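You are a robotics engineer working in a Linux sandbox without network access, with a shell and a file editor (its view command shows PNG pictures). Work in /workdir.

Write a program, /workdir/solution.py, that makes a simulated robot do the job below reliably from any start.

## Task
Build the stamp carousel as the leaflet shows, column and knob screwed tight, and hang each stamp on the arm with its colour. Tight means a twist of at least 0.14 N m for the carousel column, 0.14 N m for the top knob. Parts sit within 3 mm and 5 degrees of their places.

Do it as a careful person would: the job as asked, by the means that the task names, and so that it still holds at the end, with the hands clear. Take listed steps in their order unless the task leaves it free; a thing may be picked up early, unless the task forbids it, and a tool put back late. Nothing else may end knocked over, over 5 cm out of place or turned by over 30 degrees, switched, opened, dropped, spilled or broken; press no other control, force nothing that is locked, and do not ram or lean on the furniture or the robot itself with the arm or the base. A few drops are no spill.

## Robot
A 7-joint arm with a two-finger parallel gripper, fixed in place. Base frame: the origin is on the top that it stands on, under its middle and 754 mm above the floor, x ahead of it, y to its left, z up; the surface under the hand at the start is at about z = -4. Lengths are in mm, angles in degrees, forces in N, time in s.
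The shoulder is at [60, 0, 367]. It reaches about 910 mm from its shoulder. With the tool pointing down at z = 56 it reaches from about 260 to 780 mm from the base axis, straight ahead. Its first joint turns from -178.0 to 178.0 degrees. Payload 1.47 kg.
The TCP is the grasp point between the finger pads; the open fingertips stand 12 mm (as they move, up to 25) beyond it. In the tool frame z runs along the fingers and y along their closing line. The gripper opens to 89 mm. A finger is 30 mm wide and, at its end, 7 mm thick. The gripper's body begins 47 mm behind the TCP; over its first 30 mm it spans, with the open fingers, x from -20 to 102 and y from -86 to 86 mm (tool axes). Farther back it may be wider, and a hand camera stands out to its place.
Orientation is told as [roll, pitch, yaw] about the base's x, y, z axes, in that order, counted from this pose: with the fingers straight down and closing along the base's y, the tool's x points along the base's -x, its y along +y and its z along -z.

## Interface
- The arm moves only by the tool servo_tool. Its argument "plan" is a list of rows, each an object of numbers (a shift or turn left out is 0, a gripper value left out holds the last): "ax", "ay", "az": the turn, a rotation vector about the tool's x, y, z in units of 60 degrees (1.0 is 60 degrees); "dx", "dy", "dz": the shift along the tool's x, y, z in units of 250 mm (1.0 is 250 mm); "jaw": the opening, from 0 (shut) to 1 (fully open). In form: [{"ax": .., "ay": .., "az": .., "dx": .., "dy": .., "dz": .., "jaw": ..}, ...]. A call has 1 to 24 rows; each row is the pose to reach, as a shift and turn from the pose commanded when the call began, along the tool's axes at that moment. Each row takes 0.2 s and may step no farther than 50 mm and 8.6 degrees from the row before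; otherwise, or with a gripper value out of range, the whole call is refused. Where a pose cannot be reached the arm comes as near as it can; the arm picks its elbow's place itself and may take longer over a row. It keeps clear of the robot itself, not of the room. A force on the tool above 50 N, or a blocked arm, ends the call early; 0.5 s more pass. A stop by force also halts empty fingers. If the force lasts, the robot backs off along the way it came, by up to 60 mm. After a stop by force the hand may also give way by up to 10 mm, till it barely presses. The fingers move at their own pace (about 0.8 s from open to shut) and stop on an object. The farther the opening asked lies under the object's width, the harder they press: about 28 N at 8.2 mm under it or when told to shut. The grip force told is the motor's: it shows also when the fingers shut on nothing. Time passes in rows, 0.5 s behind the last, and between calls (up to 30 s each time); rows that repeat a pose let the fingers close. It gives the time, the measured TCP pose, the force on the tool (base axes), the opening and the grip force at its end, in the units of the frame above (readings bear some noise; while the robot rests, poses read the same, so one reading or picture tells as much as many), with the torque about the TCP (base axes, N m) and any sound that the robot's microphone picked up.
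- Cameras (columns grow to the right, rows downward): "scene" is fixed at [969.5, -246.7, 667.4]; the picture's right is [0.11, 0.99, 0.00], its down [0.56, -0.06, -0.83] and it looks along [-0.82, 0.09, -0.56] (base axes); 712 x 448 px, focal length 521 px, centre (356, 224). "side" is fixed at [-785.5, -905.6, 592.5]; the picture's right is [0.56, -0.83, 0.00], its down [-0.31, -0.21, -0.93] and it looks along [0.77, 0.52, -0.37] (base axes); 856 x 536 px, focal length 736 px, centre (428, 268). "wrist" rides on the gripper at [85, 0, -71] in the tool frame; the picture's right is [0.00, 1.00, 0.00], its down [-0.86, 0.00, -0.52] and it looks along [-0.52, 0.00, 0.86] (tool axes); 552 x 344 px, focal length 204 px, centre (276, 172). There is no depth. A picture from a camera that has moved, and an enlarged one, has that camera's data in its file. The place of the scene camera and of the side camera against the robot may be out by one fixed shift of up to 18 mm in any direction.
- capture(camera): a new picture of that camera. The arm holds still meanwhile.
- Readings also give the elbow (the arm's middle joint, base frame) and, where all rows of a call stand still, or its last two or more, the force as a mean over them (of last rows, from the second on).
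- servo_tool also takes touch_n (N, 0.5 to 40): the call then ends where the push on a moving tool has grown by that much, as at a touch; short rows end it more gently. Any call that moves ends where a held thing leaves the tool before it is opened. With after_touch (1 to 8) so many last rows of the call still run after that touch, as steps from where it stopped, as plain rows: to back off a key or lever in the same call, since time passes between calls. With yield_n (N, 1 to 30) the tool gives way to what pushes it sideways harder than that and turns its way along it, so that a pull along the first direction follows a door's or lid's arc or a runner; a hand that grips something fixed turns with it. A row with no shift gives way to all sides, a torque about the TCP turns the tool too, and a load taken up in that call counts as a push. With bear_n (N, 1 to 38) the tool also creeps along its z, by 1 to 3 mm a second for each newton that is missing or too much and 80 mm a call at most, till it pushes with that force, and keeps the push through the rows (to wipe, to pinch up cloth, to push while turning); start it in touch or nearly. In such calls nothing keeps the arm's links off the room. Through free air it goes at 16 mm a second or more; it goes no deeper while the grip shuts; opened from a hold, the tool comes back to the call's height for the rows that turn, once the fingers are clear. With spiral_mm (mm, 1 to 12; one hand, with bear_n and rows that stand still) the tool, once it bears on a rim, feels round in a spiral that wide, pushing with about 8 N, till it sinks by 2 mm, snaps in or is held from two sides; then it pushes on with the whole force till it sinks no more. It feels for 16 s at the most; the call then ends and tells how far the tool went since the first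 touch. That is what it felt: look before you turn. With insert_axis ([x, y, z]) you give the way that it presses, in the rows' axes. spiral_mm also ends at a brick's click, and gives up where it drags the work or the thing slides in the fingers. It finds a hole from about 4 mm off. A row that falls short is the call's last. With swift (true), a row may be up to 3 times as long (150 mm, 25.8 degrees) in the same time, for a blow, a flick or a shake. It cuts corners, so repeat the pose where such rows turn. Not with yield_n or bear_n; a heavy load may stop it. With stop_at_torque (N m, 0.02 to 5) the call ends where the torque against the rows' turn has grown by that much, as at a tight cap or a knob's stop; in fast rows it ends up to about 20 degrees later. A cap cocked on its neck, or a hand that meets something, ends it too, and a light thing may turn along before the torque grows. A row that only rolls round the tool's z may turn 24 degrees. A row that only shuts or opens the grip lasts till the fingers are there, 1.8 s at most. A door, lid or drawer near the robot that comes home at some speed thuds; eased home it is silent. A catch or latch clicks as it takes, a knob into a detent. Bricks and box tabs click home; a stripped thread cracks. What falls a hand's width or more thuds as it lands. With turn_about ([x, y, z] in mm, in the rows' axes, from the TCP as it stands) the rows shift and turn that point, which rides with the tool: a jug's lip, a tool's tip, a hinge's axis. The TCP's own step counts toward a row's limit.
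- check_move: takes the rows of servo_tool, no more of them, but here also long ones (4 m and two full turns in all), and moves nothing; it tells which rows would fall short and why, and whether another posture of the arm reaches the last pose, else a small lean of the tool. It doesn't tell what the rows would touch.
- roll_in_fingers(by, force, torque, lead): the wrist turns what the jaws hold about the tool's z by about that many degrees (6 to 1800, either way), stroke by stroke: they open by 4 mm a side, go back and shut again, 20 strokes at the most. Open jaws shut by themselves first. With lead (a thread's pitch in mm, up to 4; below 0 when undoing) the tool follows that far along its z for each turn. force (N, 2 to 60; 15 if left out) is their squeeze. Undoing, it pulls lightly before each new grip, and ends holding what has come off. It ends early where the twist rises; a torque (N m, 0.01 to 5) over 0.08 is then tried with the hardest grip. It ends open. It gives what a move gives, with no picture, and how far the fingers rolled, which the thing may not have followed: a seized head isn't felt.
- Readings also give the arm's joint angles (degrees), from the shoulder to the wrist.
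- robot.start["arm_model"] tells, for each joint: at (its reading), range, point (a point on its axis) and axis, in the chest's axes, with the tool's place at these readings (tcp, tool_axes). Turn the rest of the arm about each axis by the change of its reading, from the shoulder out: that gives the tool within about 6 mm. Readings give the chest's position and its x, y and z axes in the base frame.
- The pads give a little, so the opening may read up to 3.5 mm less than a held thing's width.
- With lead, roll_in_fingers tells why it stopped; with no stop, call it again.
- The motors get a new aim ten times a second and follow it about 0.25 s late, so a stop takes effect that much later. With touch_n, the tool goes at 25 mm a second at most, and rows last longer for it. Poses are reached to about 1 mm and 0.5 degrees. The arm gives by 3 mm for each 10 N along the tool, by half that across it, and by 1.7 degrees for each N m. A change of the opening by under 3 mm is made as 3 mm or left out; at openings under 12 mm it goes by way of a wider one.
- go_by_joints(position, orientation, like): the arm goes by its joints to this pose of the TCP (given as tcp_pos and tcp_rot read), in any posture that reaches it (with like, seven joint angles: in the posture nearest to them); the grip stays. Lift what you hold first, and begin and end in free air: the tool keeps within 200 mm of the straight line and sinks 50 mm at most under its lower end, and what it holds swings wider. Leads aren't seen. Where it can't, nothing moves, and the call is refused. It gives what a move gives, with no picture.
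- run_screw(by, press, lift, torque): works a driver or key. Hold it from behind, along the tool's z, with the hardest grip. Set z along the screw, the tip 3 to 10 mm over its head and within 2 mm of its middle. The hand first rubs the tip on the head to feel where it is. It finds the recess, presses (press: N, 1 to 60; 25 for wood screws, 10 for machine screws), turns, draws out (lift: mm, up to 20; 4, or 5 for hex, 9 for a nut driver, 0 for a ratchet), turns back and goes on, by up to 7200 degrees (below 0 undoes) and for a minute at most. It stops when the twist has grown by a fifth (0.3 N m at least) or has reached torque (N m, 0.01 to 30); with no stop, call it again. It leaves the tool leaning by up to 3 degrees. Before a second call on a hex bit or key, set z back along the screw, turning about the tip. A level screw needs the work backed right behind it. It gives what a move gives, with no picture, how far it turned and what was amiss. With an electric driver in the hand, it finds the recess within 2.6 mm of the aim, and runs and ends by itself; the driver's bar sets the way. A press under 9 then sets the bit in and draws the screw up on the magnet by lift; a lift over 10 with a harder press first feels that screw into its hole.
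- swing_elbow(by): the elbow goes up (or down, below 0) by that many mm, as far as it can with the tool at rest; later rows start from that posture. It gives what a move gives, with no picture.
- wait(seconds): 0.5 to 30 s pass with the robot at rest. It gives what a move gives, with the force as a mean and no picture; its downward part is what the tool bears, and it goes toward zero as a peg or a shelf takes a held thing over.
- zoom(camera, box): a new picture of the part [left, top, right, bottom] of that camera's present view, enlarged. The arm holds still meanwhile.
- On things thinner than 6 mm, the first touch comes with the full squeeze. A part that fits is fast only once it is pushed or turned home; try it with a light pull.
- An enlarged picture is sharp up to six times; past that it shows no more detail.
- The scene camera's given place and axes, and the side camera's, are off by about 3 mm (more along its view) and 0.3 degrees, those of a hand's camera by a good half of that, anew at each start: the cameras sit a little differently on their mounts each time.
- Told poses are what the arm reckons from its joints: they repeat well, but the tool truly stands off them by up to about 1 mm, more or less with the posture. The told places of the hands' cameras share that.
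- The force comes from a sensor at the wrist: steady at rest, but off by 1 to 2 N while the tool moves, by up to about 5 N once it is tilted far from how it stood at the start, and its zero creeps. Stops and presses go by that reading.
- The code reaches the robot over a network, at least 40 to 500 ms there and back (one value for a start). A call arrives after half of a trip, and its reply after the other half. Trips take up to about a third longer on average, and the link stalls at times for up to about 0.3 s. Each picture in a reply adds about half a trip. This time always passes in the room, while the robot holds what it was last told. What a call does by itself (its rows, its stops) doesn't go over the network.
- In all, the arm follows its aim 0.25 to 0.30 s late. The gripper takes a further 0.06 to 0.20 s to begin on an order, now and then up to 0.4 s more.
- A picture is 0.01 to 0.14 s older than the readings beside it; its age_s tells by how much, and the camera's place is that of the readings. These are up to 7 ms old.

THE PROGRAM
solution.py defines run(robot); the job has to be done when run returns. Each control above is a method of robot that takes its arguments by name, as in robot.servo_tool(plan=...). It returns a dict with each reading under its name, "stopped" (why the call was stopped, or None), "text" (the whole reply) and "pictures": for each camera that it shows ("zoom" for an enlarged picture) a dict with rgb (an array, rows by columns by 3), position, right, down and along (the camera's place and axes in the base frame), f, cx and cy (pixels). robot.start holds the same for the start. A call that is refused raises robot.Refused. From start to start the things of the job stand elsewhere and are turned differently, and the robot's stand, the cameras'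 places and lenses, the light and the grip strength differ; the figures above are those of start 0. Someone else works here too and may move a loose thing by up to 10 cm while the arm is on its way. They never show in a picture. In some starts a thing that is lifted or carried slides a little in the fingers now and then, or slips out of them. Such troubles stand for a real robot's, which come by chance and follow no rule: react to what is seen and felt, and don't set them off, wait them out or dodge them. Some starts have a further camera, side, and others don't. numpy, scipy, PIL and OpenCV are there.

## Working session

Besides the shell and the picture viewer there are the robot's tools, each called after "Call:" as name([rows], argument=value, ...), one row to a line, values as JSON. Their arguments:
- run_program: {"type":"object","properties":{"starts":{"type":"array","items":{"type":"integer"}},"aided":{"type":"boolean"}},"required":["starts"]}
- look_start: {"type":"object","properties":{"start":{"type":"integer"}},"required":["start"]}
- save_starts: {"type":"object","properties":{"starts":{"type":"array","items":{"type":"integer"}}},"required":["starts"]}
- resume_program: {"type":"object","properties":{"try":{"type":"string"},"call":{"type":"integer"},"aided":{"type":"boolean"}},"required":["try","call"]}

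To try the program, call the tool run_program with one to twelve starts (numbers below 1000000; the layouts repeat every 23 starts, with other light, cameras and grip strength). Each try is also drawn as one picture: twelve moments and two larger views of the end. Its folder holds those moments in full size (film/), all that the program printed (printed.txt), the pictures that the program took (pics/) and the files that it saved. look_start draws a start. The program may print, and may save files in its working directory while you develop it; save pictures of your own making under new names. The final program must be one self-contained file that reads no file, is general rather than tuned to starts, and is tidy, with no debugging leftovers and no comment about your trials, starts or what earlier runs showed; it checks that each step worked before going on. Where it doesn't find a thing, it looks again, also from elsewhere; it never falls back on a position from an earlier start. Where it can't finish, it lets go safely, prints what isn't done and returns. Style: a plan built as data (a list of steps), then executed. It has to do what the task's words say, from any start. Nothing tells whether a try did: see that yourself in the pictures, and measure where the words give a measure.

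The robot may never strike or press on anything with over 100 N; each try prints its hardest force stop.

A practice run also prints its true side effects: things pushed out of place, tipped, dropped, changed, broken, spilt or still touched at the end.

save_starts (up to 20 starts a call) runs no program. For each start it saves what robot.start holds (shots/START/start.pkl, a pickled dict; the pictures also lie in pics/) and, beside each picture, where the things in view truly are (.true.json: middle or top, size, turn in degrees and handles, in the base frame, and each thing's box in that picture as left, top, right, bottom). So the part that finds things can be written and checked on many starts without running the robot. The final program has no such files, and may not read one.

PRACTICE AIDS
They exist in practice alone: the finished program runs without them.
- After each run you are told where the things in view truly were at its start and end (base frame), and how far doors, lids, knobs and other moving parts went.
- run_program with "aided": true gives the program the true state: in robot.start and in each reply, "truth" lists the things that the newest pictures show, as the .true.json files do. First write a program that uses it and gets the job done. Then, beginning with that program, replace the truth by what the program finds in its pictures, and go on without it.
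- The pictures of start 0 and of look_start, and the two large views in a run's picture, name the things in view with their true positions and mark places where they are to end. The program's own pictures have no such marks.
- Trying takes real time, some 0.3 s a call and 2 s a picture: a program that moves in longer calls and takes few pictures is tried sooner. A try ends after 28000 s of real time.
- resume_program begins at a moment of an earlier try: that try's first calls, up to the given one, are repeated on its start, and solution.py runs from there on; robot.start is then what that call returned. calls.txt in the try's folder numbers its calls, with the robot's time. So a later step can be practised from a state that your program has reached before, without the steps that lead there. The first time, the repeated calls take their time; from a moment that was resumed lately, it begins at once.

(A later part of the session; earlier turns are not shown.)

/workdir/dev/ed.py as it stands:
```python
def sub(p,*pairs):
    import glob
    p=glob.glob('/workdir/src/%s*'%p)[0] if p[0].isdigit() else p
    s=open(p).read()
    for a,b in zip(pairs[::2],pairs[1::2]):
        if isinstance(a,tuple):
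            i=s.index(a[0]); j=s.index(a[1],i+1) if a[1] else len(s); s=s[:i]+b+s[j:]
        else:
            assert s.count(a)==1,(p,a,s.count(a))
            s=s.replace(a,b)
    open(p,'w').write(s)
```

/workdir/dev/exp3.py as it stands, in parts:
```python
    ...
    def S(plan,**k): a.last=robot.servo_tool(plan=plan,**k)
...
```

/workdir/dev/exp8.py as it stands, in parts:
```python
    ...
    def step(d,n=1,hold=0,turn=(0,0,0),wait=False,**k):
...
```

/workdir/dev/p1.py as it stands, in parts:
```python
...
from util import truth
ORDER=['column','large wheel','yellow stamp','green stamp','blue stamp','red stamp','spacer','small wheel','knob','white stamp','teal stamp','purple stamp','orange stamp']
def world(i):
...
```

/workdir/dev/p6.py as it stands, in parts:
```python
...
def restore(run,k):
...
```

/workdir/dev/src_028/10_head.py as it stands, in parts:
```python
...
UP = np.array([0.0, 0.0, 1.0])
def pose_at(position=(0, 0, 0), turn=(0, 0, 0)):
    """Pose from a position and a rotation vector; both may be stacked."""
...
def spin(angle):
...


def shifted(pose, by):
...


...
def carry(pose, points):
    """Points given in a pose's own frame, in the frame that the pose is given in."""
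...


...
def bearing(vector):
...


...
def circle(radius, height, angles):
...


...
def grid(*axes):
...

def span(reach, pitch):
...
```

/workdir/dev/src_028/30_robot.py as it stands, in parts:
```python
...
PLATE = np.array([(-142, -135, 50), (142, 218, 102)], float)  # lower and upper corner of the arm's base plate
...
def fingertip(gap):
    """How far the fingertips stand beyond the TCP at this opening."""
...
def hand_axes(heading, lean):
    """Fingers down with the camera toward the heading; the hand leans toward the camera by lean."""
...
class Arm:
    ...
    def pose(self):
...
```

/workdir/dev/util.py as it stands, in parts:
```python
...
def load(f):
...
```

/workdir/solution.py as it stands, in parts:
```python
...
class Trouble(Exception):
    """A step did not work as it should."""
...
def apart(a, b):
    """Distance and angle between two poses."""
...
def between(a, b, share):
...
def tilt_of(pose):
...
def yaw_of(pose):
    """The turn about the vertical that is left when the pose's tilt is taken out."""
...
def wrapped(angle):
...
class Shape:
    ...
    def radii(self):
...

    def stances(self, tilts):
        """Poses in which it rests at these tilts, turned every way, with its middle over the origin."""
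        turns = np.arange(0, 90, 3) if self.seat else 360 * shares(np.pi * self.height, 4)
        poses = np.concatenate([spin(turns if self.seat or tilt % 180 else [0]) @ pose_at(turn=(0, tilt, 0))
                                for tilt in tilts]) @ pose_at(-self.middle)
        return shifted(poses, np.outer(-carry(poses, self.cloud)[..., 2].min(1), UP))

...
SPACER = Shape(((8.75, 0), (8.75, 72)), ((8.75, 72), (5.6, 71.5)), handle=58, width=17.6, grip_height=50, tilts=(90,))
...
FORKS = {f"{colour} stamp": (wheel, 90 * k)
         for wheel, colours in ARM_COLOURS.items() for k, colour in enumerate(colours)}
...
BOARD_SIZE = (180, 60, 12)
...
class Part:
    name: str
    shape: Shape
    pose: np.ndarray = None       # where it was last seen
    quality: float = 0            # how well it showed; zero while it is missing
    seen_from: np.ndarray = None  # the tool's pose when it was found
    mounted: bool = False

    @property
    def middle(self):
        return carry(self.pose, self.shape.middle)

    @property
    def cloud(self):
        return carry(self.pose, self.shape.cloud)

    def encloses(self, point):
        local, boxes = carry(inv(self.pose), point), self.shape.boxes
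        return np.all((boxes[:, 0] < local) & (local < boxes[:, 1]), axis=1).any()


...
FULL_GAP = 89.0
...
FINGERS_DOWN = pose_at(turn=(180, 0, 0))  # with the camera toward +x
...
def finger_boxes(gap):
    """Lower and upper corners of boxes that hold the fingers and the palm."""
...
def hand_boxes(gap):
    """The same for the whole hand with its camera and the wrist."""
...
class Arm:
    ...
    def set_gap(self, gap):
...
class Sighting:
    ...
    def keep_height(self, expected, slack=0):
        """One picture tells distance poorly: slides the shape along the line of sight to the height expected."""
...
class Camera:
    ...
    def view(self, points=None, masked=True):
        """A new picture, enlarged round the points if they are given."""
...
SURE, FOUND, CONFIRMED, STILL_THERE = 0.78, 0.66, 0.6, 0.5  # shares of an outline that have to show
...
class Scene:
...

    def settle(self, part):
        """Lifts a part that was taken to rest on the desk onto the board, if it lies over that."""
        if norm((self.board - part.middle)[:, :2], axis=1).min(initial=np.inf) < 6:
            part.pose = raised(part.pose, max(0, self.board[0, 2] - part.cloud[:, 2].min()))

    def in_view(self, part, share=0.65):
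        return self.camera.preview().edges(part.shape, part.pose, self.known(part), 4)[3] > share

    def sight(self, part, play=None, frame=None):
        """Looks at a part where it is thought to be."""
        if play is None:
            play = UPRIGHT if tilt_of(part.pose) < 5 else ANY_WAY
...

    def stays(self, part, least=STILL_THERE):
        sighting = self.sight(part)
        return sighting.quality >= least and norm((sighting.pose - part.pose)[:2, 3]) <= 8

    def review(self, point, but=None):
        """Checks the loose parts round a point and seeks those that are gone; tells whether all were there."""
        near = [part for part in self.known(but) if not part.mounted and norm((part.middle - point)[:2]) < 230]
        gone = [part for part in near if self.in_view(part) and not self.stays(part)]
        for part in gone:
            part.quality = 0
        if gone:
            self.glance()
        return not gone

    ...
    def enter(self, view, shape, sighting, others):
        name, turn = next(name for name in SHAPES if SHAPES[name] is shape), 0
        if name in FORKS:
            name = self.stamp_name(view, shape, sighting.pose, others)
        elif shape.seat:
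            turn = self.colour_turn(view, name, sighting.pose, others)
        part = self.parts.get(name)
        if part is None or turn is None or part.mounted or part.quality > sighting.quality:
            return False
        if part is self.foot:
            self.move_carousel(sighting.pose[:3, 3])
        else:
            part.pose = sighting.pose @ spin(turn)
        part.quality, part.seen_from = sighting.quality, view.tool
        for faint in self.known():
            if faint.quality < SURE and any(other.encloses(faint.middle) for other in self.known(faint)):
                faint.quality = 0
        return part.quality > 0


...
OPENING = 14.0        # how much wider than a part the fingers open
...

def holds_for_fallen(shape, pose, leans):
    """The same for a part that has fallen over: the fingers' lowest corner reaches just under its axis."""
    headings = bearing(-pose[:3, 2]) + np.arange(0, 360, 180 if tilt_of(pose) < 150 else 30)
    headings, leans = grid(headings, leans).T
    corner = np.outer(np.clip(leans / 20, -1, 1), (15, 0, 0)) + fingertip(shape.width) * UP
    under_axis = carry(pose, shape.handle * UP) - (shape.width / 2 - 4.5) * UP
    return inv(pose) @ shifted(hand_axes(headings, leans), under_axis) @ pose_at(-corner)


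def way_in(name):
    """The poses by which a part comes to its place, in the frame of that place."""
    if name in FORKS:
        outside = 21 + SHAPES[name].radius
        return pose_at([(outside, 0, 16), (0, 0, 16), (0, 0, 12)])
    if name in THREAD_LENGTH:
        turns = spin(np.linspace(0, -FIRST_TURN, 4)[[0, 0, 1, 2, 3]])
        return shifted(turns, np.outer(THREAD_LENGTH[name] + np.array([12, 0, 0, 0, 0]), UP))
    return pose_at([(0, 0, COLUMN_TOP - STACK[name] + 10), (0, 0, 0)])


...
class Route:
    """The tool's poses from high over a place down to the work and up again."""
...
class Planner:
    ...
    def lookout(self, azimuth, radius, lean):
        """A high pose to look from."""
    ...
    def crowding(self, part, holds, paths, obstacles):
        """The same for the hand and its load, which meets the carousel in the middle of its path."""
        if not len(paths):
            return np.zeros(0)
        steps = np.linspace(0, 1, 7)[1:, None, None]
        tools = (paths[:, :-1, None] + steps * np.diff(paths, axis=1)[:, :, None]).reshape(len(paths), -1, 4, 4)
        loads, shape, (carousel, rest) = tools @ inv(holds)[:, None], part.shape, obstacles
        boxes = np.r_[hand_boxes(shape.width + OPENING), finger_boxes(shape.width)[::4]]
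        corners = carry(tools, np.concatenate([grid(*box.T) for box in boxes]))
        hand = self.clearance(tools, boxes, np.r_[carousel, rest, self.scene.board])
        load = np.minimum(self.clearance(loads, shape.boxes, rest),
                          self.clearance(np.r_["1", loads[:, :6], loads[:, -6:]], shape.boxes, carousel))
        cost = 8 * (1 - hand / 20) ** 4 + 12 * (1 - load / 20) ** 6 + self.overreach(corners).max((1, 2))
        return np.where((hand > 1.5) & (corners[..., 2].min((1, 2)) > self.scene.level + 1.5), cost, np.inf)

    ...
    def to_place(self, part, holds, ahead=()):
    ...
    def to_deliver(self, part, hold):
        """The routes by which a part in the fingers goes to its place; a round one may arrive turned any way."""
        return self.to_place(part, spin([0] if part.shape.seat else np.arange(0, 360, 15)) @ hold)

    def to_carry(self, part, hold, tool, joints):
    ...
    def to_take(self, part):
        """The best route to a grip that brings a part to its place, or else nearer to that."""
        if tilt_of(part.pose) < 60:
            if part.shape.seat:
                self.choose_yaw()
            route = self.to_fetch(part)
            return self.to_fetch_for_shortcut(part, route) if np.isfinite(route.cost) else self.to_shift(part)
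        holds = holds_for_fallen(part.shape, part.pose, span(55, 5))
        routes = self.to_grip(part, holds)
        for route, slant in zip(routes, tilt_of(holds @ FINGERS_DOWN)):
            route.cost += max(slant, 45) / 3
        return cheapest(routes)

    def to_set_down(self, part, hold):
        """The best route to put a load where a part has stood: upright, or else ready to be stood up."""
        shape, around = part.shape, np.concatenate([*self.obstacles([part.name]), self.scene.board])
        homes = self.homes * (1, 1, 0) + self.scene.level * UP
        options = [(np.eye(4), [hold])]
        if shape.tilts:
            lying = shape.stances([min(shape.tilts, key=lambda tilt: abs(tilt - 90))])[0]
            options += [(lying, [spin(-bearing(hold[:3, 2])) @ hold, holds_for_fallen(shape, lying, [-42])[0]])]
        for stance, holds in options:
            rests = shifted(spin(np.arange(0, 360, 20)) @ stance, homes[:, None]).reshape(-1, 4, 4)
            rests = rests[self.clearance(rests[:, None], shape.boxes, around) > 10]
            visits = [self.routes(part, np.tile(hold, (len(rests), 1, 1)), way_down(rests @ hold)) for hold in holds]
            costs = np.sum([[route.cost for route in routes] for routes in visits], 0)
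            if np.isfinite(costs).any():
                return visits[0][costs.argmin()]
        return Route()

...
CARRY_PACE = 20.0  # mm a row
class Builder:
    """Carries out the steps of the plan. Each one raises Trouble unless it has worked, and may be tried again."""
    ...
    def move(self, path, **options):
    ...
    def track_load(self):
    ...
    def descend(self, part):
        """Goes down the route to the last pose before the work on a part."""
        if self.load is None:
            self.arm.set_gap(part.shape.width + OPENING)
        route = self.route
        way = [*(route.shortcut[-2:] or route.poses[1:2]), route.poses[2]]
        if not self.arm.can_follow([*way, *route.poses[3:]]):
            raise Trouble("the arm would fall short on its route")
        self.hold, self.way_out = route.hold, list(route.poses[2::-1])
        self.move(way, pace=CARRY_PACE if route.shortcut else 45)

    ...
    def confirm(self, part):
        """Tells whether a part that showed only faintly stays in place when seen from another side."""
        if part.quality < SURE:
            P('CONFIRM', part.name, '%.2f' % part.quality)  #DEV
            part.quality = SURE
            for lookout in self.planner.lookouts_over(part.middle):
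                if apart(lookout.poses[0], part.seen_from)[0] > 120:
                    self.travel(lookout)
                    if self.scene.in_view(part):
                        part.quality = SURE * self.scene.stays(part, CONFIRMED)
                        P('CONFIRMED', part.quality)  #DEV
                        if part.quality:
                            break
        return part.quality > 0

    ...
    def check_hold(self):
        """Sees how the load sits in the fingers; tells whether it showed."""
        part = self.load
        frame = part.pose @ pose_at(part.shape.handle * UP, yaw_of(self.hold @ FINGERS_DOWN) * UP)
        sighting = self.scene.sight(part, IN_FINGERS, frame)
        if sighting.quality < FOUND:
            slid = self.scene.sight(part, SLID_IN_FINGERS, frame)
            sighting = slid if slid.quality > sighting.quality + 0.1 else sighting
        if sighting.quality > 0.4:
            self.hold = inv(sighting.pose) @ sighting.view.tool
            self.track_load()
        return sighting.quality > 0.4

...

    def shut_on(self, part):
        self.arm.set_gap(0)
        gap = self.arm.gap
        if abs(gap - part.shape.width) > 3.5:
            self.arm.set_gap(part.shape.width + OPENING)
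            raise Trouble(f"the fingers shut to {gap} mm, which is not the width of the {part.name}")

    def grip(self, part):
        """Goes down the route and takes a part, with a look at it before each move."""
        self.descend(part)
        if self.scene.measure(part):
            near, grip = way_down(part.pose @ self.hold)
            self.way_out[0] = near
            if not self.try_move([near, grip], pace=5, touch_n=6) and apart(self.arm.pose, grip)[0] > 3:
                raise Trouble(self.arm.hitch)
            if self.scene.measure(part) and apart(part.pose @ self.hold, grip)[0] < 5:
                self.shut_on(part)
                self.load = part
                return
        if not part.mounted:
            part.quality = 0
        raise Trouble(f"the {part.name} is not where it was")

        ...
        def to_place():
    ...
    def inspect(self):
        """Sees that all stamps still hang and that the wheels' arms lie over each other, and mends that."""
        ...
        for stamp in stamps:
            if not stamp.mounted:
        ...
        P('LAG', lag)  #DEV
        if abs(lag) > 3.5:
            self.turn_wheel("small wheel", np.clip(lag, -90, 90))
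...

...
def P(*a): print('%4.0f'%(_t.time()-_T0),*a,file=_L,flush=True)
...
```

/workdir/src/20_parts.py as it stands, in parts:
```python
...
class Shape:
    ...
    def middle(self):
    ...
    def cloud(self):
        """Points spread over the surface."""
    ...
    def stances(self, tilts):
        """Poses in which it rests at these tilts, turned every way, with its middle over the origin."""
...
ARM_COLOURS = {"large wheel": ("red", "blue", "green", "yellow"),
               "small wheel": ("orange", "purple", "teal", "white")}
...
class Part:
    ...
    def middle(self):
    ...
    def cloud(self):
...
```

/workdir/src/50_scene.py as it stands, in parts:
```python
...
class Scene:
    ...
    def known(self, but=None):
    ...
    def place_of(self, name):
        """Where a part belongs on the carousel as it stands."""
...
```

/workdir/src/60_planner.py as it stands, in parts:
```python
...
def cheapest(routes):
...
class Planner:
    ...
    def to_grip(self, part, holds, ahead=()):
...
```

```bash
cd /workdir; ./tb 030_start117 0 70 2 110 | tail -25 | head -9; ./tb 030_start107 0 14 1 110; cd dev; python show.py 030_start117 353 358 360 371 030_start107 286 $(grep -o 'fit #[0-9]*' ../runs/030_start107/log.txt | tail -1 | tr -dc 0-9)
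```

```text
CONFIRM spacer 0.76
#372 go_by t 554.8 [332.4,264.8,439.7] F [0.1,0.1,0.5] gap 88.4 [43,-36,1,137,0,59,0] 
fit #373 spacer q 0.81 [280.9 260.6 10.9] tilt 89.4 yaw -33.2 
CONFIRMED 0.0
#374 go_by t 557.4 [412.1,142.3,439.7] F [-0.5,0.1,0.7] gap 88.4 [21,-36,0,137,1,59,-1] 
fit #375 spacer q 0.79 [284.5 257.3 13.6] tilt 87.3 yaw -30.1 
CONFIRMED 0.0
#376 go_by t 561.0 [275.6,312.0,439.5] F [-0.2,0.2,0.3] gap 88.4 [54,-36,1,137,1,59,-1] 
#377 go_by t 562.5 [66.8,379.8,439.7] F [0.2,0.2,0.2] gap 88.4 [87,-36,2,137,1,59,-1] 
TROUBLE the red stamp slipped out of the fingers
STEP hang red stamp
#281 [393.8,-135.5,380.8] F [-0.5,0.3,-0.3] gap 0.0 [-18,-18,-8,125,5,79,51] 
#282 [393.3,-135.7,380.8] F [-0.61,0.29,-0.34] gap 88.8 [-18,-18,-8,126,5,78,51] 
#283 go_by t 485.2 [364.7,-227.5,439.2] F [-0.5,0.2,-0.4] gap 88.8 [-36,-35,-1,137,-1,59,0] 
examine Lstamp [241. -135. -3.]
fit #285 Lstamp q 0.11 [218.9 -127.5 -3.7] tilt 0.0 yaw -0.0 
fit #285 Sstamp q 0.14 [213.1 -132.6 -3.9] tilt 0.0 yaw 0.0 
examine Lstamp [200. -123. -3.]
fit #286 Lstamp q 0.33 [187.9 -108.5 -1.8] tilt 0.0 yaw -0.0 
fit #286 Sstamp q 0.32 [181.8 -94.9 -3.3] tilt 0.0 yaw -0.0 
examine Lstamp [167. -85. -3.]
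fit #287 Lstamp q 0.40 [187.6 -108.7 -1.9] tilt 0.0 yaw -0.0 
fit #287 Sstamp q 0.28 [178.1 -92.5 -3.7] tilt 0.0 yaw 0.0 
#288 go_by t 489.8 [427.8,-96.5,439.6] F [-0.3,0.2,-0.1] gap 88.8 [-14,-35,0,136,0,59,1] 
```

View /workdir/dev/a.png

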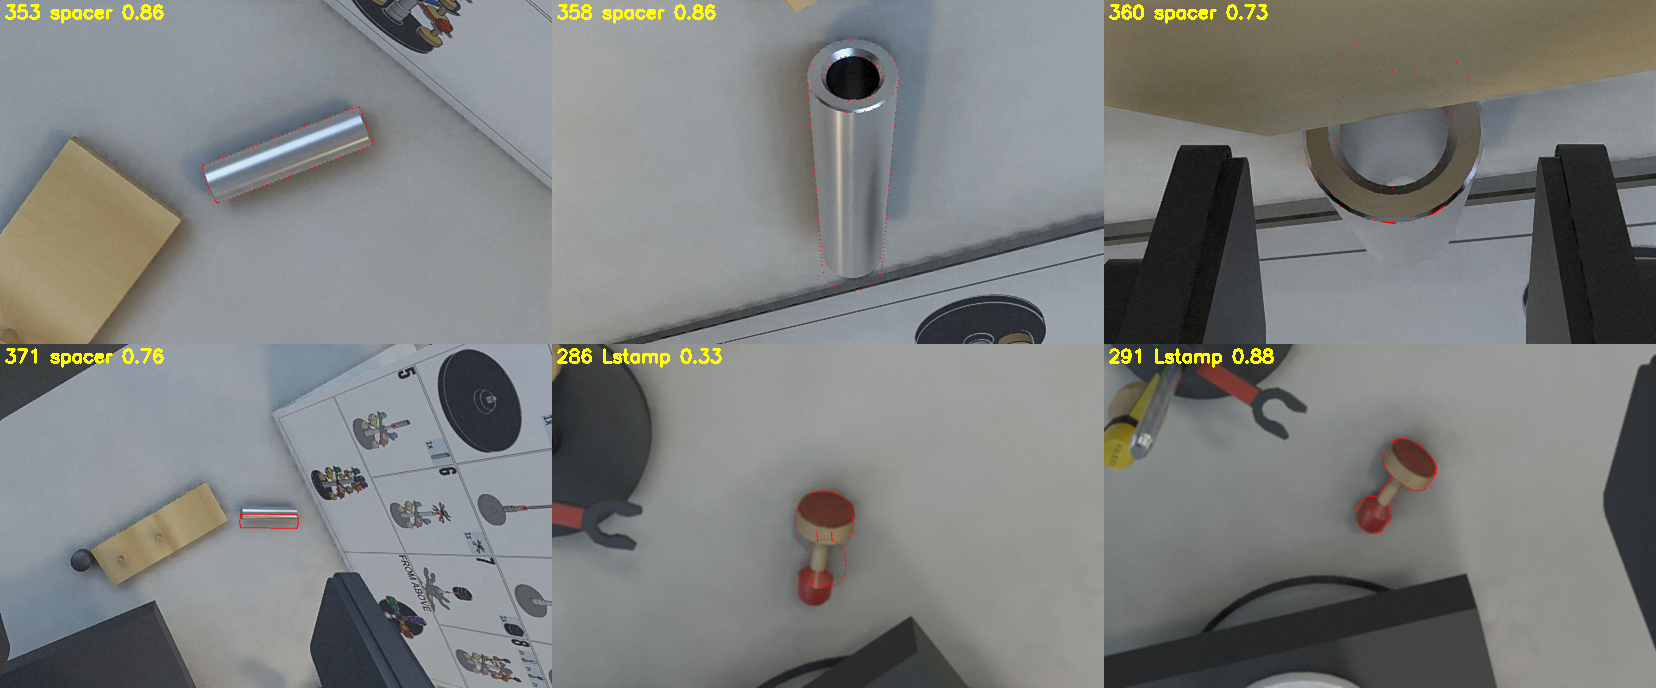

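```bash
cd /workdir; ./tb 030_start120 0 150 2 100 | grep -E "fit.*spacer q 0.[5-9]|TROUBLE|CONFIRMED|route" | head -24; cat > dev/f1.py <<'E'
from p1 import *
import dataclasses
def fallen(shape,pose,leans,rolls,handle=None,width=None,ends=False):
    handle=shape.handle if handle is None else handle; width=width or shape.width
    H,L,R=grid(bearing(-pose[:3,2])+np.array([0,180])+90*ends,leans,rolls).T
    corner=np.outer(np.clip(L/20,-1,1),(15,0,0))+fingertip(width)*UP
    c=carry(pose,handle*UP); axes=spin(H)@pose_at(turn=np.outer(R,(1,0,0)))@hand_axes(0*H,L)
    depth=c[2]-lev-4.5-(width/2+14)*np.sin(np.radians(abs(R)))+(-3 if ends else 0)
    down=carry(spin(H)@pose_at(turn=np.outer(R,(1,0,0))),-UP)
    return inv(pose)@shifted(axes,c+down*depth[:,None])@pose_at(-corner)
rng=np.random.default_rng(int(sys.argv[1])); res=[]
for i in (0,2,10,15,16,20):
    sc,pl=world(i); lev=sc.level; sc.yaws=dict.fromkeys(ARM_COLOURS,bearing(sc.foot.middle-pl.axis)+45); pl.chain.daring=.3
    for n in ORDER[:4]: p=sc.parts[n]; p.quality=1; p.mounted=True; p.pose=sc.place_of(n)
    k=0
    while k<14:
        p=sc.parts[rng.choice(['red stamp','white stamp'])]; home=p.pose
        xy=rng.uniform((0,-260),(260,60)) if k%2 else sc.foot.middle[:2]+circle(rng.uniform(70,140),0,rng.uniform(0,360))[:2]
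        p.pose=shifted(rng.choice(p.shape.stances(p.shape.tilts)),(*xy,lev)); C=p.cloud
        if np.all((xy>PLATE[0,:2])&(xy<PLATE[1,:2])) or min(norm(o.cloud[:,None]-C[::3],axis=2).min() for o in sc.known(p))<6 or norm(xy-sc.foot.middle[:2])<75: p.pose=home; continue
        k+=1; sh=p.shape; row=[]
        for kw in (dict(rolls=[0]),dict(rolls=[-15,15]),dict(rolls=[0,-15,15],handle=8,width=2*sh.radius),dict(rolls=[0],handle=33.5,width=67,ends=True)):
            p.shape=dataclasses.replace(sh,width=kw.get('width',sh.width))
            row.append(cheapest(pl.to_grip(p,fallen(sh,p.pose,span(55,11),**kw))).cost); p.shape=sh
        res.append((k%2,*row)); 
        if min(row)>30: print(i,xy.round(),round(bearing(p.pose[:3,2])),'dfoot %.0f'%norm(xy-sc.foot.middle[:2]),flush=True)
        p.pose=home
res=np.array(res)
for k in 0,1:
    ok=res[res[:,0]==k,1:]<30; print(['plate','foot'][k],len(ok),'now',ok[:,0].mean().round(2),'+roll',ok[:,:2].any(1).mean().round(2),'+base',ok[:,:3].any(1).mean().round(2),'now+ends',ok[:,[0,3]].any(1).mean().round(2),'roll+ends',ok[:,[0,1,3]].any(1).mean().round(2),'all',ok.any(1).mean().round(2))
E
cd dev; (OMP_NUM_THREADS=1 timeout 550 python f1.py 1 & OMP_NUM_THREADS=1 timeout 550 python f1.py 2; wait)
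```

```text
TROUBLE the spacer slipped out of the fingers
fit #351 spacer q 0.52 [702.1 181.4 12.8] tilt 88.5 yaw -43.3 
fit #355 spacer q 0.55 [649.4 125.7 5. ] tilt 3.3 yaw 0.2 
fit #355 spacer q 0.62 [689.8 183.1 13.5] tilt 90.8 yaw 135.8 
fit #356 spacer q 0.52 [689.4 183.4 13.7] tilt 90.5 yaw 136.2 
fit #357 spacer q 0.54 [690.3 182.8 13.7] tilt 90.5 yaw 136.4 
fit #367 spacer q 0.89 [643.6 125. 4.4] tilt 0.1 yaw 0.0 
route spacer cost 4.9 lean -0 [12. 10. 0. 95. 0. 75. -3.]
fit #369 spacer q 0.62 [646.8 135.1 -0.6] tilt 0.1 yaw 0.6 
fit #371 spacer q 0.53 [645. 140.9 4.4] tilt 0.1 yaw 0.0 
fit #382 spacer q 0.57 [698.4 185.1 12.8] tilt 89.2 yaw -43.5 
fit #385 spacer q 0.60 [648.9 129.5 4.9] tilt 0.7 yaw 1.3 
fit #387 spacer q 0.52 [691.7 182.3 13.5] tilt 90.7 yaw 136.3 
fit #397 spacer q 0.83 [643.7 125.2 4.1] tilt 0.0 yaw 0.0 
route spacer cost 4.9 lean -0 [12. 10. 0. 95. 0. 75. -3.]
fit #399 spacer q 0.67 [649.6 135. 17.4] tilt 0.2 yaw 0.3 
fit #412 spacer q 0.55 [699.6 183.8 13.1] tilt 89.0 yaw -43.2 
fit #415 spacer q 0.50 [690.8 182.9 13.5] tilt 90.9 yaw 136.2 
fit #417 spacer q 0.57 [690.4 182.7 13.9] tilt 91.2 yaw 135.9 
fit #427 spacer q 0.93 [644.1 125.3 4.3] tilt 0.1 yaw 0.0 
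route spacer cost 4.9 lean -0 [12. 10. 0. 95. 0. 75. -3.]
fit #429 spacer q 0.79 [648.4 136.5 13.9] tilt 0.2 yaw 0.5 
0 [  95. -138.] -51 dfoot 131
2 [ 101. -143.] 17 dfoot 174
2 [157. -66.] 153 dfoot 117
2 [ 345. -146.] -139 dfoot 90
2 [218. -28.] -146 dfoot 87
2 [ 188. -141.] 112 dfoot 92
2 [142.  -6.] -65 dfoot 156
2 [183. -79.] 71 dfoot 88
2 [153. -60.] 166 dfoot 122
2 [ 152. -114.] -132 dfoot 119
2 [185. -24.] -17 dfoot 112
2 [ 167. -138.] 132 dfoot 110
10 [ 154. -115.] -139 dfoot 126
10 [177.  58.] 85 dfoot 103
10 [145.  26.] 85 dfoot 107
10 [144.  -0.] 78 dfoot 99
10 [176.  82.] -10 dfoot 123
10 [ 171. -190.] 132 dfoot 181
15 [229. -30.] 173 dfoot 116
15 [239.   1.] -65 dfoot 102
15 [172.  11.] -85 dfoot 169
16 [168. -42.] -139 dfoot 94
16 [146. -11.] 71 dfoot 131
20 [180. -88.] 112 dfoot 145
20 [ 155. -100.] 160 dfoot 173
20 [177. -38.] -139 dfoot 135
20 [187. -76.] -119 dfoot 134
20 [184.  -9.] 51 dfoot 128
plate 42 now 0.55 +roll 0.67 +base 0.76 now+ends 0.64 roll+ends 0.71 all 0.81
foot 42 now 0.6 +roll 0.69 +base 0.81 now+ends 0.67 roll+ends 0.71 all 0.83
plate 42 now 0.4 +roll 0.55 +base 0.74 now+ends 0.64 roll+ends 0.69 all 0.86
foot 42 now 0.4 +roll 0.52 +base 0.76 now+ends 0.62 roll+ends 0.62 all 0.83
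```

```bash
cd /workdir; cp -r src dev/src_030; cat > /tmp/e3.py <<'E'
import sys; sys.path.insert(0,'/workdir/dev')
from ed import sub
sub('10','import dataclass\n','import dataclass, replace\n')
sub('20','''    def stances(self''','''    def by_handle(self, hold):
        """Whether fingers with this pose in the shape's frame have it by its handle."""
        return abs(hold[2, 1]) < 0.7 and abs(carry(hold, 20 * UP)[2] - self.handle) < 27

    def width_in(self, hold):
        """How far apart they stand: on the handle, from end to end, or on the base."""
        return self.width if self.by_handle(hold) else self.height if abs(hold[2, 1]) > 0.7 else 2 * self.radii.max()

    def stances(self''')
sub('50',('    def settle(self','    def in_view'),'''    def settle(self, part):
        """Slides a loose part along the line of sight until it rests on the board, or else on the desk."""
        if part is self.foot or part.mounted or not len(self.board):
            return
        ray = part.middle - part.seen_from
        for floor in (BOARD_SIZE[2], 0):
            part.pose = shifted(part.pose, ray / ray[2] * (self.level + floor - part.cloud[:, 2].min()))
            if norm((self.board - part.middle)[:, :2], axis=1).min() < 5.5:
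                break

''',
('    def stays(self','    def review'),'''    def stays(self, part, least=STILL_THERE):
        """Tells whether a loose part still shows about where it did, and takes over its place if it shows well."""
        sighting = self.sight(part)
        if sighting.quality > FOUND:
            sighting.keep_height(part.pose)
            part.pose, part.seen_from = sighting.pose, sighting.view.eye
        return sighting.quality >= least and norm((sighting.pose - part.pose)[:2, 3]) <= 8

''','sighting.quality, view.tool','sighting.quality, view.eye')
sub('20',"# the tool's pose when it was found","# where the camera was then")
sub('60',('def holds_for_fallen','def way_in'),'''def holds_for_fallen(shape, pose, leans, at=None, rolls=(0,), headings=(0, 180)):
    """The same for a part that has fallen over: the fingers' lowest corner reaches under its axis, near the ground.

    They take it at that height on its axis. The hand leans along its heading and rolls across it.
    """
    centre = carry(pose, (at or shape.handle) * UP)
    height = centre[2] - carry(pose, shape.cloud)[:, 2].min()
    headings = np.add(bearing(-pose[:3, 2]), headings if tilt_of(pose) < 150 else range(0, 360, 30))
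    holds = []
    for heading, lean, roll in grid(headings, leans, rolls):
        frame = pose_at(centre, heading * UP) @ pose_at(turn=(roll, 0, 0))
        width = shape.width_in(inv(pose) @ frame @ FINGERS_DOWN)
        depth = height - max(4.5, 3 + (width / 2 + OPENING) * np.sin(np.radians(abs(roll))))
        corner = np.array([15 * np.clip(lean / 20, -1, 1), 0, fingertip(width)])
        holds.append(inv(pose) @ frame @ pose_at(-depth * UP) @ hand_axes(0, lean) @ pose_at(-corner))
    return np.array(holds)


''',
'''        boxes = np.r_[hand_boxes(shape.width + OPENING), finger_boxes(shape.width)[::4]]
''','''        width = shape.width_in(holds[0])
        boxes = np.r_[hand_boxes(width + OPENING), finger_boxes(width)[::4]]
''',
'''        return self.to_place(part, spin([0] if part.shape.seat else np.arange(0, 360, 15)) @ hold)
''','''        turns = spin([0] if part.shape.seat else np.arange(0, 360, 15))
        return self.to_place(part, turns @ hold) if part.shape.by_handle(hold) else []
''',
('        holds = holds_for_fallen(part.shape, part.pose, span(55, 5))','    def to_set_down'),'''        if part.shape is SPACER:
            ends = part.pose, part.pose @ pose_at(SPACER.height * UP, (180, 0, 0))
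            part.pose = min(ends, key=lambda pose: self.to_pick_up(replace(part, pose=pose)).cost)
        return self.to_pick_up(part)

    def to_pick_up(self, part):
        """The best route to a fallen part: from beyond its handle, so that it can be stood up, or else any way."""
        shape, best = part.shape, Route()
        styles = ({}, {"at": 8, "rolls": span(shape.radius, shape.radius)},
                  {"rolls": (-shape.width / 2, shape.width / 2)}, {"at": shape.height / 2, "headings": (90, 270)})
        for toll, style in enumerate(styles[:1 if tilt_of(part.pose) > 150 else 3 + (shape.height < FULL_GAP)]):
            holds = holds_for_fallen(shape, part.pose, span(55, 5), **style)
            for route, slant in zip(self.to_grip(part, holds), tilt_of(holds @ FINGERS_DOWN)):
                route.cost += toll + (np.clip(slant, 45, 75) if shape.by_handle(holds[0]) else 75) / 3
                best = cheapest([best, route])
            if best.cost < 30:
                break
        return best

''')
sub('70','if apart(lookout.poses[0], part.seen_from)[0] > 120:','if norm((lookout.poses[0] @ self.scene.camera.mount)[:3, 3] - part.seen_from) > 120:',
('        if self.load is None:\n            self.arm.set_gap(part.shape.width + OPENING)','        way = [*(route'),'''        route = self.route
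        if self.load is None:
            self.arm.set_gap(part.shape.width_in(route.hold) + OPENING)
''',
('    def shut_on','            raise Trouble(f"the fingers shut'),'''    def open_round(self, part):
        self.arm.set_gap(part.shape.width_in(self.hold) + OPENING)

    def shut_on(self, part):
        self.arm.set_gap(0)
        gap = self.arm.gap
        if abs(gap - part.shape.width_in(self.hold)) > 3.5:
            self.open_round(part)
''',
'apart(part.pose @ self.hold, grip)[0] < 5:','norm(carry(part.pose - grip @ inv(self.hold), carry(self.hold, 20 * UP))[:2]) < 6:',
'''        self.arm.set_gap(part.shape.width + OPENING)
        part.mounted = mounted''','''        self.open_round(part)
        part.mounted = mounted''',
'''        self.arm.set_gap(part.shape.width + OPENING)
        self.arm.roll(30''','''        self.open_round(part)
        self.arm.roll(30''',
'abs(lag) > 3.5','abs(lag) > 3',
'''        frame = part.pose @ pose_at(part.shape.handle * UP, yaw_of(self.hold @ FINGERS_DOWN) * UP)
''','''        if not part.shape.by_handle(self.hold):
            return False
        frame = part.pose @ pose_at(part.shape.handle * UP, bearing(self.hold[:3, 1]) * UP + 90 * UP)
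''')
E
python /tmp/e3.py; cat > dev/inject.py <<'E'

_otravel=Builder.travel
def _travel(b,route):
    if 'drops' not in _S:
        _S['rng']=rng=np.random.default_rng(int(b.scene.camera.first['rgb'].sum()))
        _S['drops']=[*rng.choice(list(FORKS),3,replace=False),*rng.choice(['column','large wheel','small wheel','knob','spacer'],1)]
    if route.shortcut and b.load.name in _S['drops']:
        _S['drops'].remove(b.load.name); k=_S['rng'].integers(1,6)
        b.route=route; b.move(route.shortcut[:k],pace=CARRY_PACE)
        d,a=apart(b.arm.aim,route.shortcut[k]); n=int(max(d/20,a/8))+1
        rows=b.arm.rows(inv(b.arm.aim)@between(b.arm.aim,route.shortcut[k],np.arange(1,n+1)/n))
        for r in rows[-3:]: r['jaw']=(b.load.shape.width+7)/89
        b.arm.reading=b.arm.robot.servo_tool(plan=rows[:24]); b.arm.aim=b.arm.pose; b.track_load()
        P('INJECT',b.load.name,b.load.middle); print('INJECT',b.load.name,b.load.middle.round())
        b.arm.set_gap(0); b.track_load()
    return _otravel(b,route)
Builder.travel=_travel
_oatt=attempt
def attempt(b,step):
    t=_oatt(b,step)
    if t and 'hang' in step.text: print('FAILED',step.text); FORKS.pop(step.arguments[0]); return None
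    return t
_print=print; _seen=set()
def print(*a,**k):
    s=' '.join(map(str,a))
    if k or (s not in _seen and 'slipped' not in s): _print(*a,**k)
    _seen.add(s)
E
./mk; cat dev/inject.py >> solution.py; cd dev; cat > p8.py <<'E'
from p6 import *
for run,k,n,xy,yaw in (('030_start107',7,'red stamp',(175,-94),-129),('030_start117',8,'spacer',(313,244),-25)):
    sc,pl=restore(run,k); p=sc.parts[n]; S=p.shape.stances(p.shape.tilts); p.pose=shifted(S[abs(wrapped(bearing(S[:,:3,2])-yaw)).argmin()],(*xy,sc.level))
    t=time.time(); r=pl.to_take(p); print(r.cost,p.shape.width_in(r.hold),tilt_of(r.hold@FINGERS_DOWN),r.joints,time.time()-t)
    t=time.time(); s=pl.to_set_down(p,r.hold); print(s.cost,tilt_of(s.poses[3]@inv(s.hold)),s.poses[3][:3,3],time.time()-t)
E
python p8.py
```

```text
34.08421804910196 36.0 117.0892770935027 [-16.35 -13.11   0.83 127.58 -12.62  89.13 -70.3 ] 4.2682881355285645
3.0884899747930943 97.475 [  72.51 -263.72   37.31] 1.3292593955993652
27.133802395382467 17.6 45.000000000000014 [124.44 -21.26 -42.1  131.16 -56.13  87.75 122.82] 4.3439366817474365
0.16033155019076317 0.0 [ 172.4  -236.28   62.89] 0.8028275966644287
```

Call:
run_program(starts=[130,132,138,140,148,150], aided=true)

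```text
start 130: the program ran to its end; ended at 281 s after 214 calls; force stops 0; side effects: none; picture: runs/031_start130/film.png
truly, at the start (base frame, mm): carousel foot middle [341.0, 2.0, 12.0], turned 102.0 degrees; spacer tube middle [196.0, 341.0, 46.0], turned -73.0 degrees; round stamp middle [172.0, -360.0, 31.0], turned -85.0 degrees; round stamp middle [94.0, -268.0, 31.0], turned -42.0 degrees; round stamp middle [505.0, -379.0, 31.0], turned -99.0 degrees; round stamp middle [313.0, -251.0, 31.0], turned 23.0 degrees; large wheel middle [196.0, 204.0, 9.0], turned -78.0 degrees; round stamp middle [413.0, -381.0, 31.0], turned -100.0 degrees; round stamp middle [358.0, -214.0, 31.0], turned -64.0 degrees; round stamp middle [424.0, -257.0, 31.0], turned 155.0 degrees; round stamp middle [472.0, -322.0, 31.0], turned 152.0 degrees; small wheel middle [437.0, -157.0, 9.0], turned 15.0 degrees; carousel column middle [139.0, 323.0, 110.0], turned -73.0 degrees; top knob middle [276.0, 438.0, 8.0], turned 166.0 degrees; leaflet middle [470.0, 293.0, 130.0], turned -77.0 degrees; neighbouring cable flap middle [636.0, -160.0, 37.0], turned to 93.2 degrees (shut 0.0, open 105.0)
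truly, at the end (base frame, mm): carousel foot middle [341.0, 2.0, 12.0], turned 101.0 degrees; spacer tube middle [195.0, 340.0, 46.0], turned -73.0 degrees; round stamp middle [172.0, -360.0, 31.0], turned -85.0 degrees; round stamp middle [94.0, -268.0, 31.0], turned -42.0 degrees; round stamp middle [505.0, -379.0, 31.0], turned -99.0 degrees; round stamp middle [313.0, -251.0, 31.0], turned 23.0 degrees; large wheel middle [196.0, 204.0, 9.0], turned -78.0 degrees; round stamp middle [413.0, -381.0, 31.0], turned -100.0 degrees; round stamp middle [358.0, -214.0, 31.0], turned -64.0 degrees; round stamp middle [424.0, -257.0, 31.0], turned 155.0 degrees; round stamp middle [472.0, -322.0, 31.0], turned 152.0 degrees; small wheel middle [437.0, -157.0, 9.0], turned 15.0 degrees; carousel column middle [341.0, 2.0, 122.0], turned -172.0 degrees; top knob middle [276.0, 438.0, 8.0], turned 166.0 degrees
truly, parts that move: neighbouring cable flap turns from 0 (shut) to 105 (open) degrees: 93.2 at the start, 93.2 to 93.2 on the way, 93.2 at the end
tighten the column - the fingers shut to 9.9 mm, which is not the width of the column
Stopped: the fingers shut to 9.9 mm, which is not the width of the column.
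Not done: tighten the column; slide on the large wheel; hang the yellow stamp; hang the green stamp; hang the blue stamp; hang the red stamp; slide on the spacer; slide on the small wheel; screw on the knob; tighten the knob; hang the white stamp; hang the teal stamp; hang the purple stamp; hang the orange stamp; inspect the carousel

start 132: the program ran to its end; ended at 237 s after 209 calls; force stops 0; side effects: none; picture: runs/031_start132/film.png
truly, at the start (base frame, mm): carousel foot middle [225.0, -224.0, 5.0], turned -39.0 degrees; spacer tube middle [402.0, 120.0, 39.0], turned -131.0 degrees; round stamp middle [-7.0, -426.0, 25.0], turned 41.0 degrees; round stamp middle [26.0, -257.0, 25.0], turned -146.0 degrees; round stamp middle [-121.0, -293.0, 25.0], turned -171.0 degrees; round stamp middle [-69.0, -209.0, 25.0], turned -58.0 degrees; large wheel middle [294.0, -1.0, 2.0], turned -84.0 degrees; round stamp middle [-85.0, -424.0, 25.0], turned -76.0 degrees; round stamp middle [-43.0, -354.0, 25.0], turned -129.0 degrees; round stamp middle [131.0, -337.0, 25.0], turned -18.0 degrees; round stamp middle [-7.0, -561.0, 25.0], turned -33.0 degrees; small wheel middle [93.0, -474.0, 2.0], turned 157.0 degrees; carousel column middle [357.0, 159.0, 103.0], turned -131.0 degrees; top knob middle [477.0, 84.0, 14.0], turned -40.0 degrees; neighbouring cable flap middle [279.0, -572.0, 30.0], turned to 100.0 degrees (shut 0.0, open 105.0)
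truly, at the end (base frame, mm): carousel foot middle [225.0, -223.0, 5.0], turned -39.0 degrees; spacer tube middle [402.0, 119.0, 39.0], turned -131.0 degrees; round stamp middle [-7.0, -426.0, 25.0], turned 41.0 degrees; round stamp middle [26.0, -257.0, 25.0], turned -146.0 degrees; round stamp middle [-121.0, -293.0, 25.0], turned -171.0 degrees; round stamp middle [-69.0, -209.0, 25.0], turned -58.0 degrees; large wheel middle [294.0, -1.0, 2.0], turned -84.0 degrees; round stamp middle [-85.0, -424.0, 25.0], turned -76.0 degrees; round stamp middle [-43.0, -354.0, 25.0], turned -129.0 degrees; round stamp middle [131.0, -337.0, 25.0], turned -18.0 degrees; round stamp middle [-7.0, -561.0, 25.0], turned -33.0 degrees; small wheel middle [93.0, -474.0, 2.0], turned 157.0 degrees; carousel column middle [225.0, -223.0, 115.0], turned -171.0 degrees; top knob middle [477.0, 84.0, 14.0], turned -40.0 degrees
truly, parts that move: neighbouring cable flap turns from 0 (shut) to 105 (open) degrees: 100 at the start, 100 to 100 on the way, 100 at the end
tighten the column - the fingers shut to 10.0 mm, which is not the width of the column
Stopped: the fingers shut to 10.0 mm, which is not the width of the column.
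Not done: tighten the column; slide on the large wheel; hang the yellow stamp; hang the green stamp; hang the blue stamp; hang the red stamp; slide on the spacer; slide on the small wheel; screw on the knob; tighten the knob; hang the white stamp; hang the teal stamp; hang the purple stamp; hang the orange stamp; inspect the carousel

start 138: the program ran to its end; ended at 771 s after 276 calls; force stops 0; side effects: none; picture: runs/031_start138/film.png
truly, at the start (base frame, mm): carousel foot middle [224.0, -161.0, 10.0], turned -98.0 degrees; spacer tube middle [260.0, 200.0, 44.0], turned -95.0 degrees; round stamp middle [124.0, -357.0, 30.0], turned -137.0 degrees; round stamp middle [133.0, -474.0, 30.0], turned 133.0 degrees; round stamp middle [238.0, -593.0, 30.0], turned 47.0 degrees; round stamp middle [283.0, -504.0, 30.0], turned -113.0 degrees; large wheel middle [262.0, 36.0, 7.0], turned -75.0 degrees; round stamp middle [33.0, -534.0, 30.0], turned -173.0 degrees; round stamp middle [361.0, -194.0, 30.0], turned 158.0 degrees; round stamp middle [170.0, -625.0, 30.0], turned 112.0 degrees; round stamp middle [340.0, -238.0, 30.0], turned -110.0 degrees; small wheel middle [315.0, -386.0, 7.0], turned -90.0 degrees; carousel column middle [200.0, 206.0, 109.0], turned -95.0 degrees; top knob middle [304.0, 281.0, 7.0], turned -103.0 degrees; neighbouring cable flap middle [486.0, -438.0, 36.0], turned to 89.4 degrees (shut 0.0, open 105.0)
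truly, at the end (base frame, mm): carousel foot middle [224.0, -161.0, 10.0], turned -98.0 degrees; spacer tube middle [259.0, 200.0, 44.0], turned -95.0 degrees; round stamp middle [124.0, -357.0, 30.0], turned -137.0 degrees; round stamp middle [133.0, -474.0, 30.0], turned 133.0 degrees; round stamp middle [238.0, -593.0, 30.0], turned 47.0 degrees; round stamp middle [283.0, -504.0, 30.0], turned -113.0 degrees; large wheel middle [262.0, 36.0, 7.0], turned -75.0 degrees; round stamp middle [33.0, -534.0, 30.0], turned -173.0 degrees; round stamp middle [361.0, -194.0, 30.0], turned 158.0 degrees; round stamp middle [170.0, -625.0, 30.0], turned 112.0 degrees; round stamp middle [340.0, -238.0, 30.0], turned -110.0 degrees; small wheel middle [315.0, -386.0, 7.0], turned -90.0 degrees; carousel column middle [224.0, -161.0, 121.0], turned 97.0 degrees; top knob middle [304.0, 281.0, 7.0], turned -103.0 degrees
truly, parts that move: neighbouring cable flap turns from 0 (shut) to 105 (open) degrees: 89.4 at the start, 89.4 to 89.4 on the way, 89.4 at the end
tighten the column - the fingers shut to 10.0 mm, which is not the width of the column
tighten the column - the arm fell short of its goal
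Stopped: the fingers shut to 10.0 mm, which is not the width of the column.
Not done: tighten the column; slide on the large wheel; hang the yellow stamp; hang the green stamp; hang the blue stamp; hang the red stamp; slide on the spacer; slide on the small wheel; screw on the knob; tighten the knob; hang the white stamp; hang the teal stamp; hang the purple stamp; hang the orange stamp; inspect the carousel

start 140: the program ran to its end; ended at 332 s after 221 calls; force stops 0; side effects: none; picture: runs/031_start140/film.png
truly, at the start (base frame, mm): carousel foot middle [269.0, -98.0, 12.0], turned -85.0 degrees; spacer tube middle [168.0, 275.0, 46.0], turned -83.0 degrees; round stamp middle [210.0, -593.0, 31.0], turned 99.0 degrees; round stamp middle [169.0, -210.0, 31.0], turned -121.0 degrees; round stamp middle [82.0, -272.0, 31.0], turned -162.0 degrees; round stamp middle [267.0, -599.0, 31.0], turned -163.0 degrees; large wheel middle [216.0, 121.0, 9.0], turned -73.0 degrees; round stamp middle [237.0, -340.0, 31.0], turned -100.0 degrees; round stamp middle [386.0, -164.0, 31.0], turned -99.0 degrees; round stamp middle [309.0, -417.0, 31.0], turned 173.0 degrees; round stamp middle [319.0, -477.0, 31.0], turned 119.0 degrees; small wheel middle [351.0, -279.0, 9.0], turned -179.0 degrees; carousel column middle [108.0, 267.0, 110.0], turned -83.0 degrees; top knob middle [57.0, 285.0, 8.0], turned -37.0 degrees; leaflet middle [479.0, 163.0, 130.0], turned -85.0 degrees
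truly, at the end (base frame, mm): carousel foot middle [269.0, -98.0, 12.0], turned -85.0 degrees; spacer tube middle [168.0, 274.0, 46.0], turned -82.0 degrees; round stamp middle [210.0, -593.0, 31.0], turned 99.0 degrees; round stamp middle [169.0, -210.0, 31.0], turned -121.0 degrees; round stamp middle [82.0, -272.0, 31.0], turned -162.0 degrees; round stamp middle [267.0, -599.0, 31.0], turned -163.0 degrees; large wheel middle [216.0, 121.0, 9.0], turned -73.0 degrees; round stamp middle [237.0, -340.0, 31.0], turned -100.0 degrees; round stamp middle [386.0, -164.0, 31.0], turned -99.0 degrees; round stamp middle [309.0, -417.0, 31.0], turned 173.0 degrees; round stamp middle [319.0, -477.0, 31.0], turned 119.0 degrees; small wheel middle [351.0, -279.0, 9.0], turned -179.0 degrees; carousel column middle [269.0, -98.0, 122.0], turned 12.0 degrees; top knob middle [57.0, 285.0, 8.0], turned -37.0 degrees
truly, parts that move: neighbouring cable flap turns from 0 (shut) to 105 (open) degrees: 90.8 at the start, 90.8 to 90.8 on the way, 90.8 at the end
tighten the column - the fingers shut to 10.0 mm, which is not the width of the column
Stopped: the fingers shut to 10.0 mm, which is not the width of the column.
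Not done: tighten the column; slide on the large wheel; hang the yellow stamp; hang the green stamp; hang the blue stamp; hang the red stamp; slide on the spacer; slide on the small wheel; screw on the knob; tighten the knob; hang the white stamp; hang the teal stamp; hang the purple stamp; hang the orange stamp; inspect the carousel

start 148: the program ran to its end; ended at 7948 s after 816 calls; force stops 0; side effects: none; picture: runs/031_start148/film.png
truly, at the start (base frame, mm): carousel foot middle [240.0, -23.0, 5.0], turned -78.0 degrees; spacer tube middle [214.0, 340.0, 39.0], turned -83.0 degrees; round stamp middle [61.0, -216.0, 25.0], turned -122.0 degrees; round stamp middle [170.0, -244.0, 25.0], turned -71.0 degrees; round stamp middle [248.0, -265.0, 25.0], turned -111.0 degrees; round stamp middle [408.0, -475.0, 25.0], turned -144.0 degrees; large wheel middle [221.0, 179.0, 2.0], turned -62.0 degrees; round stamp middle [174.0, -145.0, 25.0], turned 133.0 degrees; round stamp middle [283.0, -389.0, 25.0], turned -66.0 degrees; round stamp middle [134.0, -331.0, 25.0], turned 42.0 degrees; round stamp middle [385.0, -305.0, 25.0], turned -114.0 degrees; small wheel middle [374.0, -193.0, 2.0], turned -62.0 degrees; carousel column middle [154.0, 333.0, 103.0], turned -83.0 degrees; top knob middle [318.0, 435.0, 2.0], turned -109.0 degrees; leaflet middle [483.0, 259.0, 124.0], turned -85.0 degrees; peg board middle [214.0, 340.0, 7.0], turned -83.0 degrees
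truly, at the end (base frame, mm): carousel foot middle [240.0, -23.0, 5.0], turned -78.0 degrees; spacer tube middle [213.0, 340.0, 39.0], turned -83.0 degrees; round stamp middle [61.0, -216.0, 25.0], turned -122.0 degrees; round stamp middle [170.0, -244.0, 25.0], turned -71.0 degrees; round stamp middle [248.0, -265.0, 25.0], turned -111.0 degrees; round stamp middle [408.0, -475.0, 25.0], turned -144.0 degrees; large wheel middle [221.0, 179.0, 2.0], turned -62.0 degrees; round stamp middle [174.0, -145.0, 25.0], turned 133.0 degrees; round stamp middle [283.0, -389.0, 25.0], turned -66.0 degrees; round stamp middle [134.0, -331.0, 25.0], turned 42.0 degrees; round stamp middle [385.0, -305.0, 25.0], turned -114.0 degrees; small wheel middle [374.0, -193.0, 2.0], turned -62.0 degrees; carousel column middle [328.0, 50.0, 1.0], turned -103.0 degrees; top knob middle [318.0, 435.0, 2.0], turned -109.0 degrees
truly, parts that move: neighbouring cable flap turns from 0 (shut) to 105 (open) degrees: 100 at the start, 100 to 100 on the way, 100 at the end
INJECT column [226.  33. 161.]
screw on the column - not found: column
Stopped: not found: column.
Not done: screw on the column; tighten the column; slide on the large wheel; hang the yellow stamp; hang the green stamp; hang the blue stamp; hang the red stamp; slide on the spacer; slide on the small wheel; screw on the knob; tighten the knob; hang the white stamp; hang the teal stamp; hang the purple stamp; hang the orange stamp; inspect the carousel

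start 150: the program ran to its end; ended at 294 s after 241 calls; force stops 0; side effects: none; picture: runs/031_start150/film.png
truly, at the start (base frame, mm): carousel foot middle [224.0, -160.0, 9.0], turned -101.0 degrees; spacer tube middle [247.0, 198.0, 43.0], turned -101.0 degrees; round stamp middle [-36.0, -391.0, 29.0], turned -76.0 degrees; round stamp middle [276.0, -479.0, 29.0], turned 45.0 degrees; round stamp middle [119.0, -525.0, 29.0], turned 166.0 degrees; round stamp middle [27.0, -383.0, 29.0], turned 157.0 degrees; large wheel middle [240.0, 36.0, 6.0], turned -77.0 degrees; round stamp middle [253.0, -553.0, 29.0], turned 28.0 degrees; round stamp middle [-142.0, -411.0, 29.0], turned 157.0 degrees; round stamp middle [140.0, -477.0, 29.0], turned -149.0 degrees; round stamp middle [15.0, -223.0, 29.0], turned 95.0 degrees; small wheel middle [231.0, -340.0, 6.0], turned -103.0 degrees; carousel column middle [188.0, 209.0, 108.0], turned -101.0 degrees; top knob middle [258.0, 253.0, 6.0], turned -3.0 degrees; leaflet middle [502.0, 64.0, 128.0], turned -105.0 degrees; peg board middle [247.0, 198.0, 11.0], turned -101.0 degrees
truly, at the end (base frame, mm): carousel foot middle [224.0, -160.0, 9.0], turned -101.0 degrees; spacer tube middle [247.0, 197.0, 43.0], turned -101.0 degrees; round stamp middle [-36.0, -391.0, 29.0], turned -76.0 degrees; round stamp middle [276.0, -479.0, 29.0], turned 45.0 degrees; round stamp middle [119.0, -525.0, 29.0], turned 166.0 degrees; round stamp middle [27.0, -383.0, 29.0], turned 157.0 degrees; large wheel middle [240.0, 36.0, 6.0], turned -77.0 degrees; round stamp middle [253.0, -553.0, 29.0], turned 28.0 degrees; round stamp middle [-142.0, -411.0, 29.0], turned 157.0 degrees;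 round stamp middle [140.0, -477.0, 29.0], turned -149.0 degrees; round stamp middle [15.0, -223.0, 29.0], turned 95.0 degrees; small wheel middle [231.0, -340.0, 6.0], turned -103.0 degrees; carousel column middle [224.0, -160.0, 120.0], turned 77.0 degrees; top knob middle [258.0, 253.0, 6.0], turned -3.0 degrees
tighten the column - the fingers shut to 9.9 mm, which is not the width of the column
tighten the column - the arm fell short of its goal
Stopped: the fingers shut to 9.9 mm, which is not the width of the column.
Not done: tighten the column; slide on the large wheel; hang the yellow stamp; hang the green stamp; hang the blue stamp; hang the red stamp; slide on the spacer; slide on the small wheel; screw on the knob; tighten the knob; hang the white stamp; hang the teal stamp; hang the purple stamp; hang the orange stamp; inspect the carousel
```

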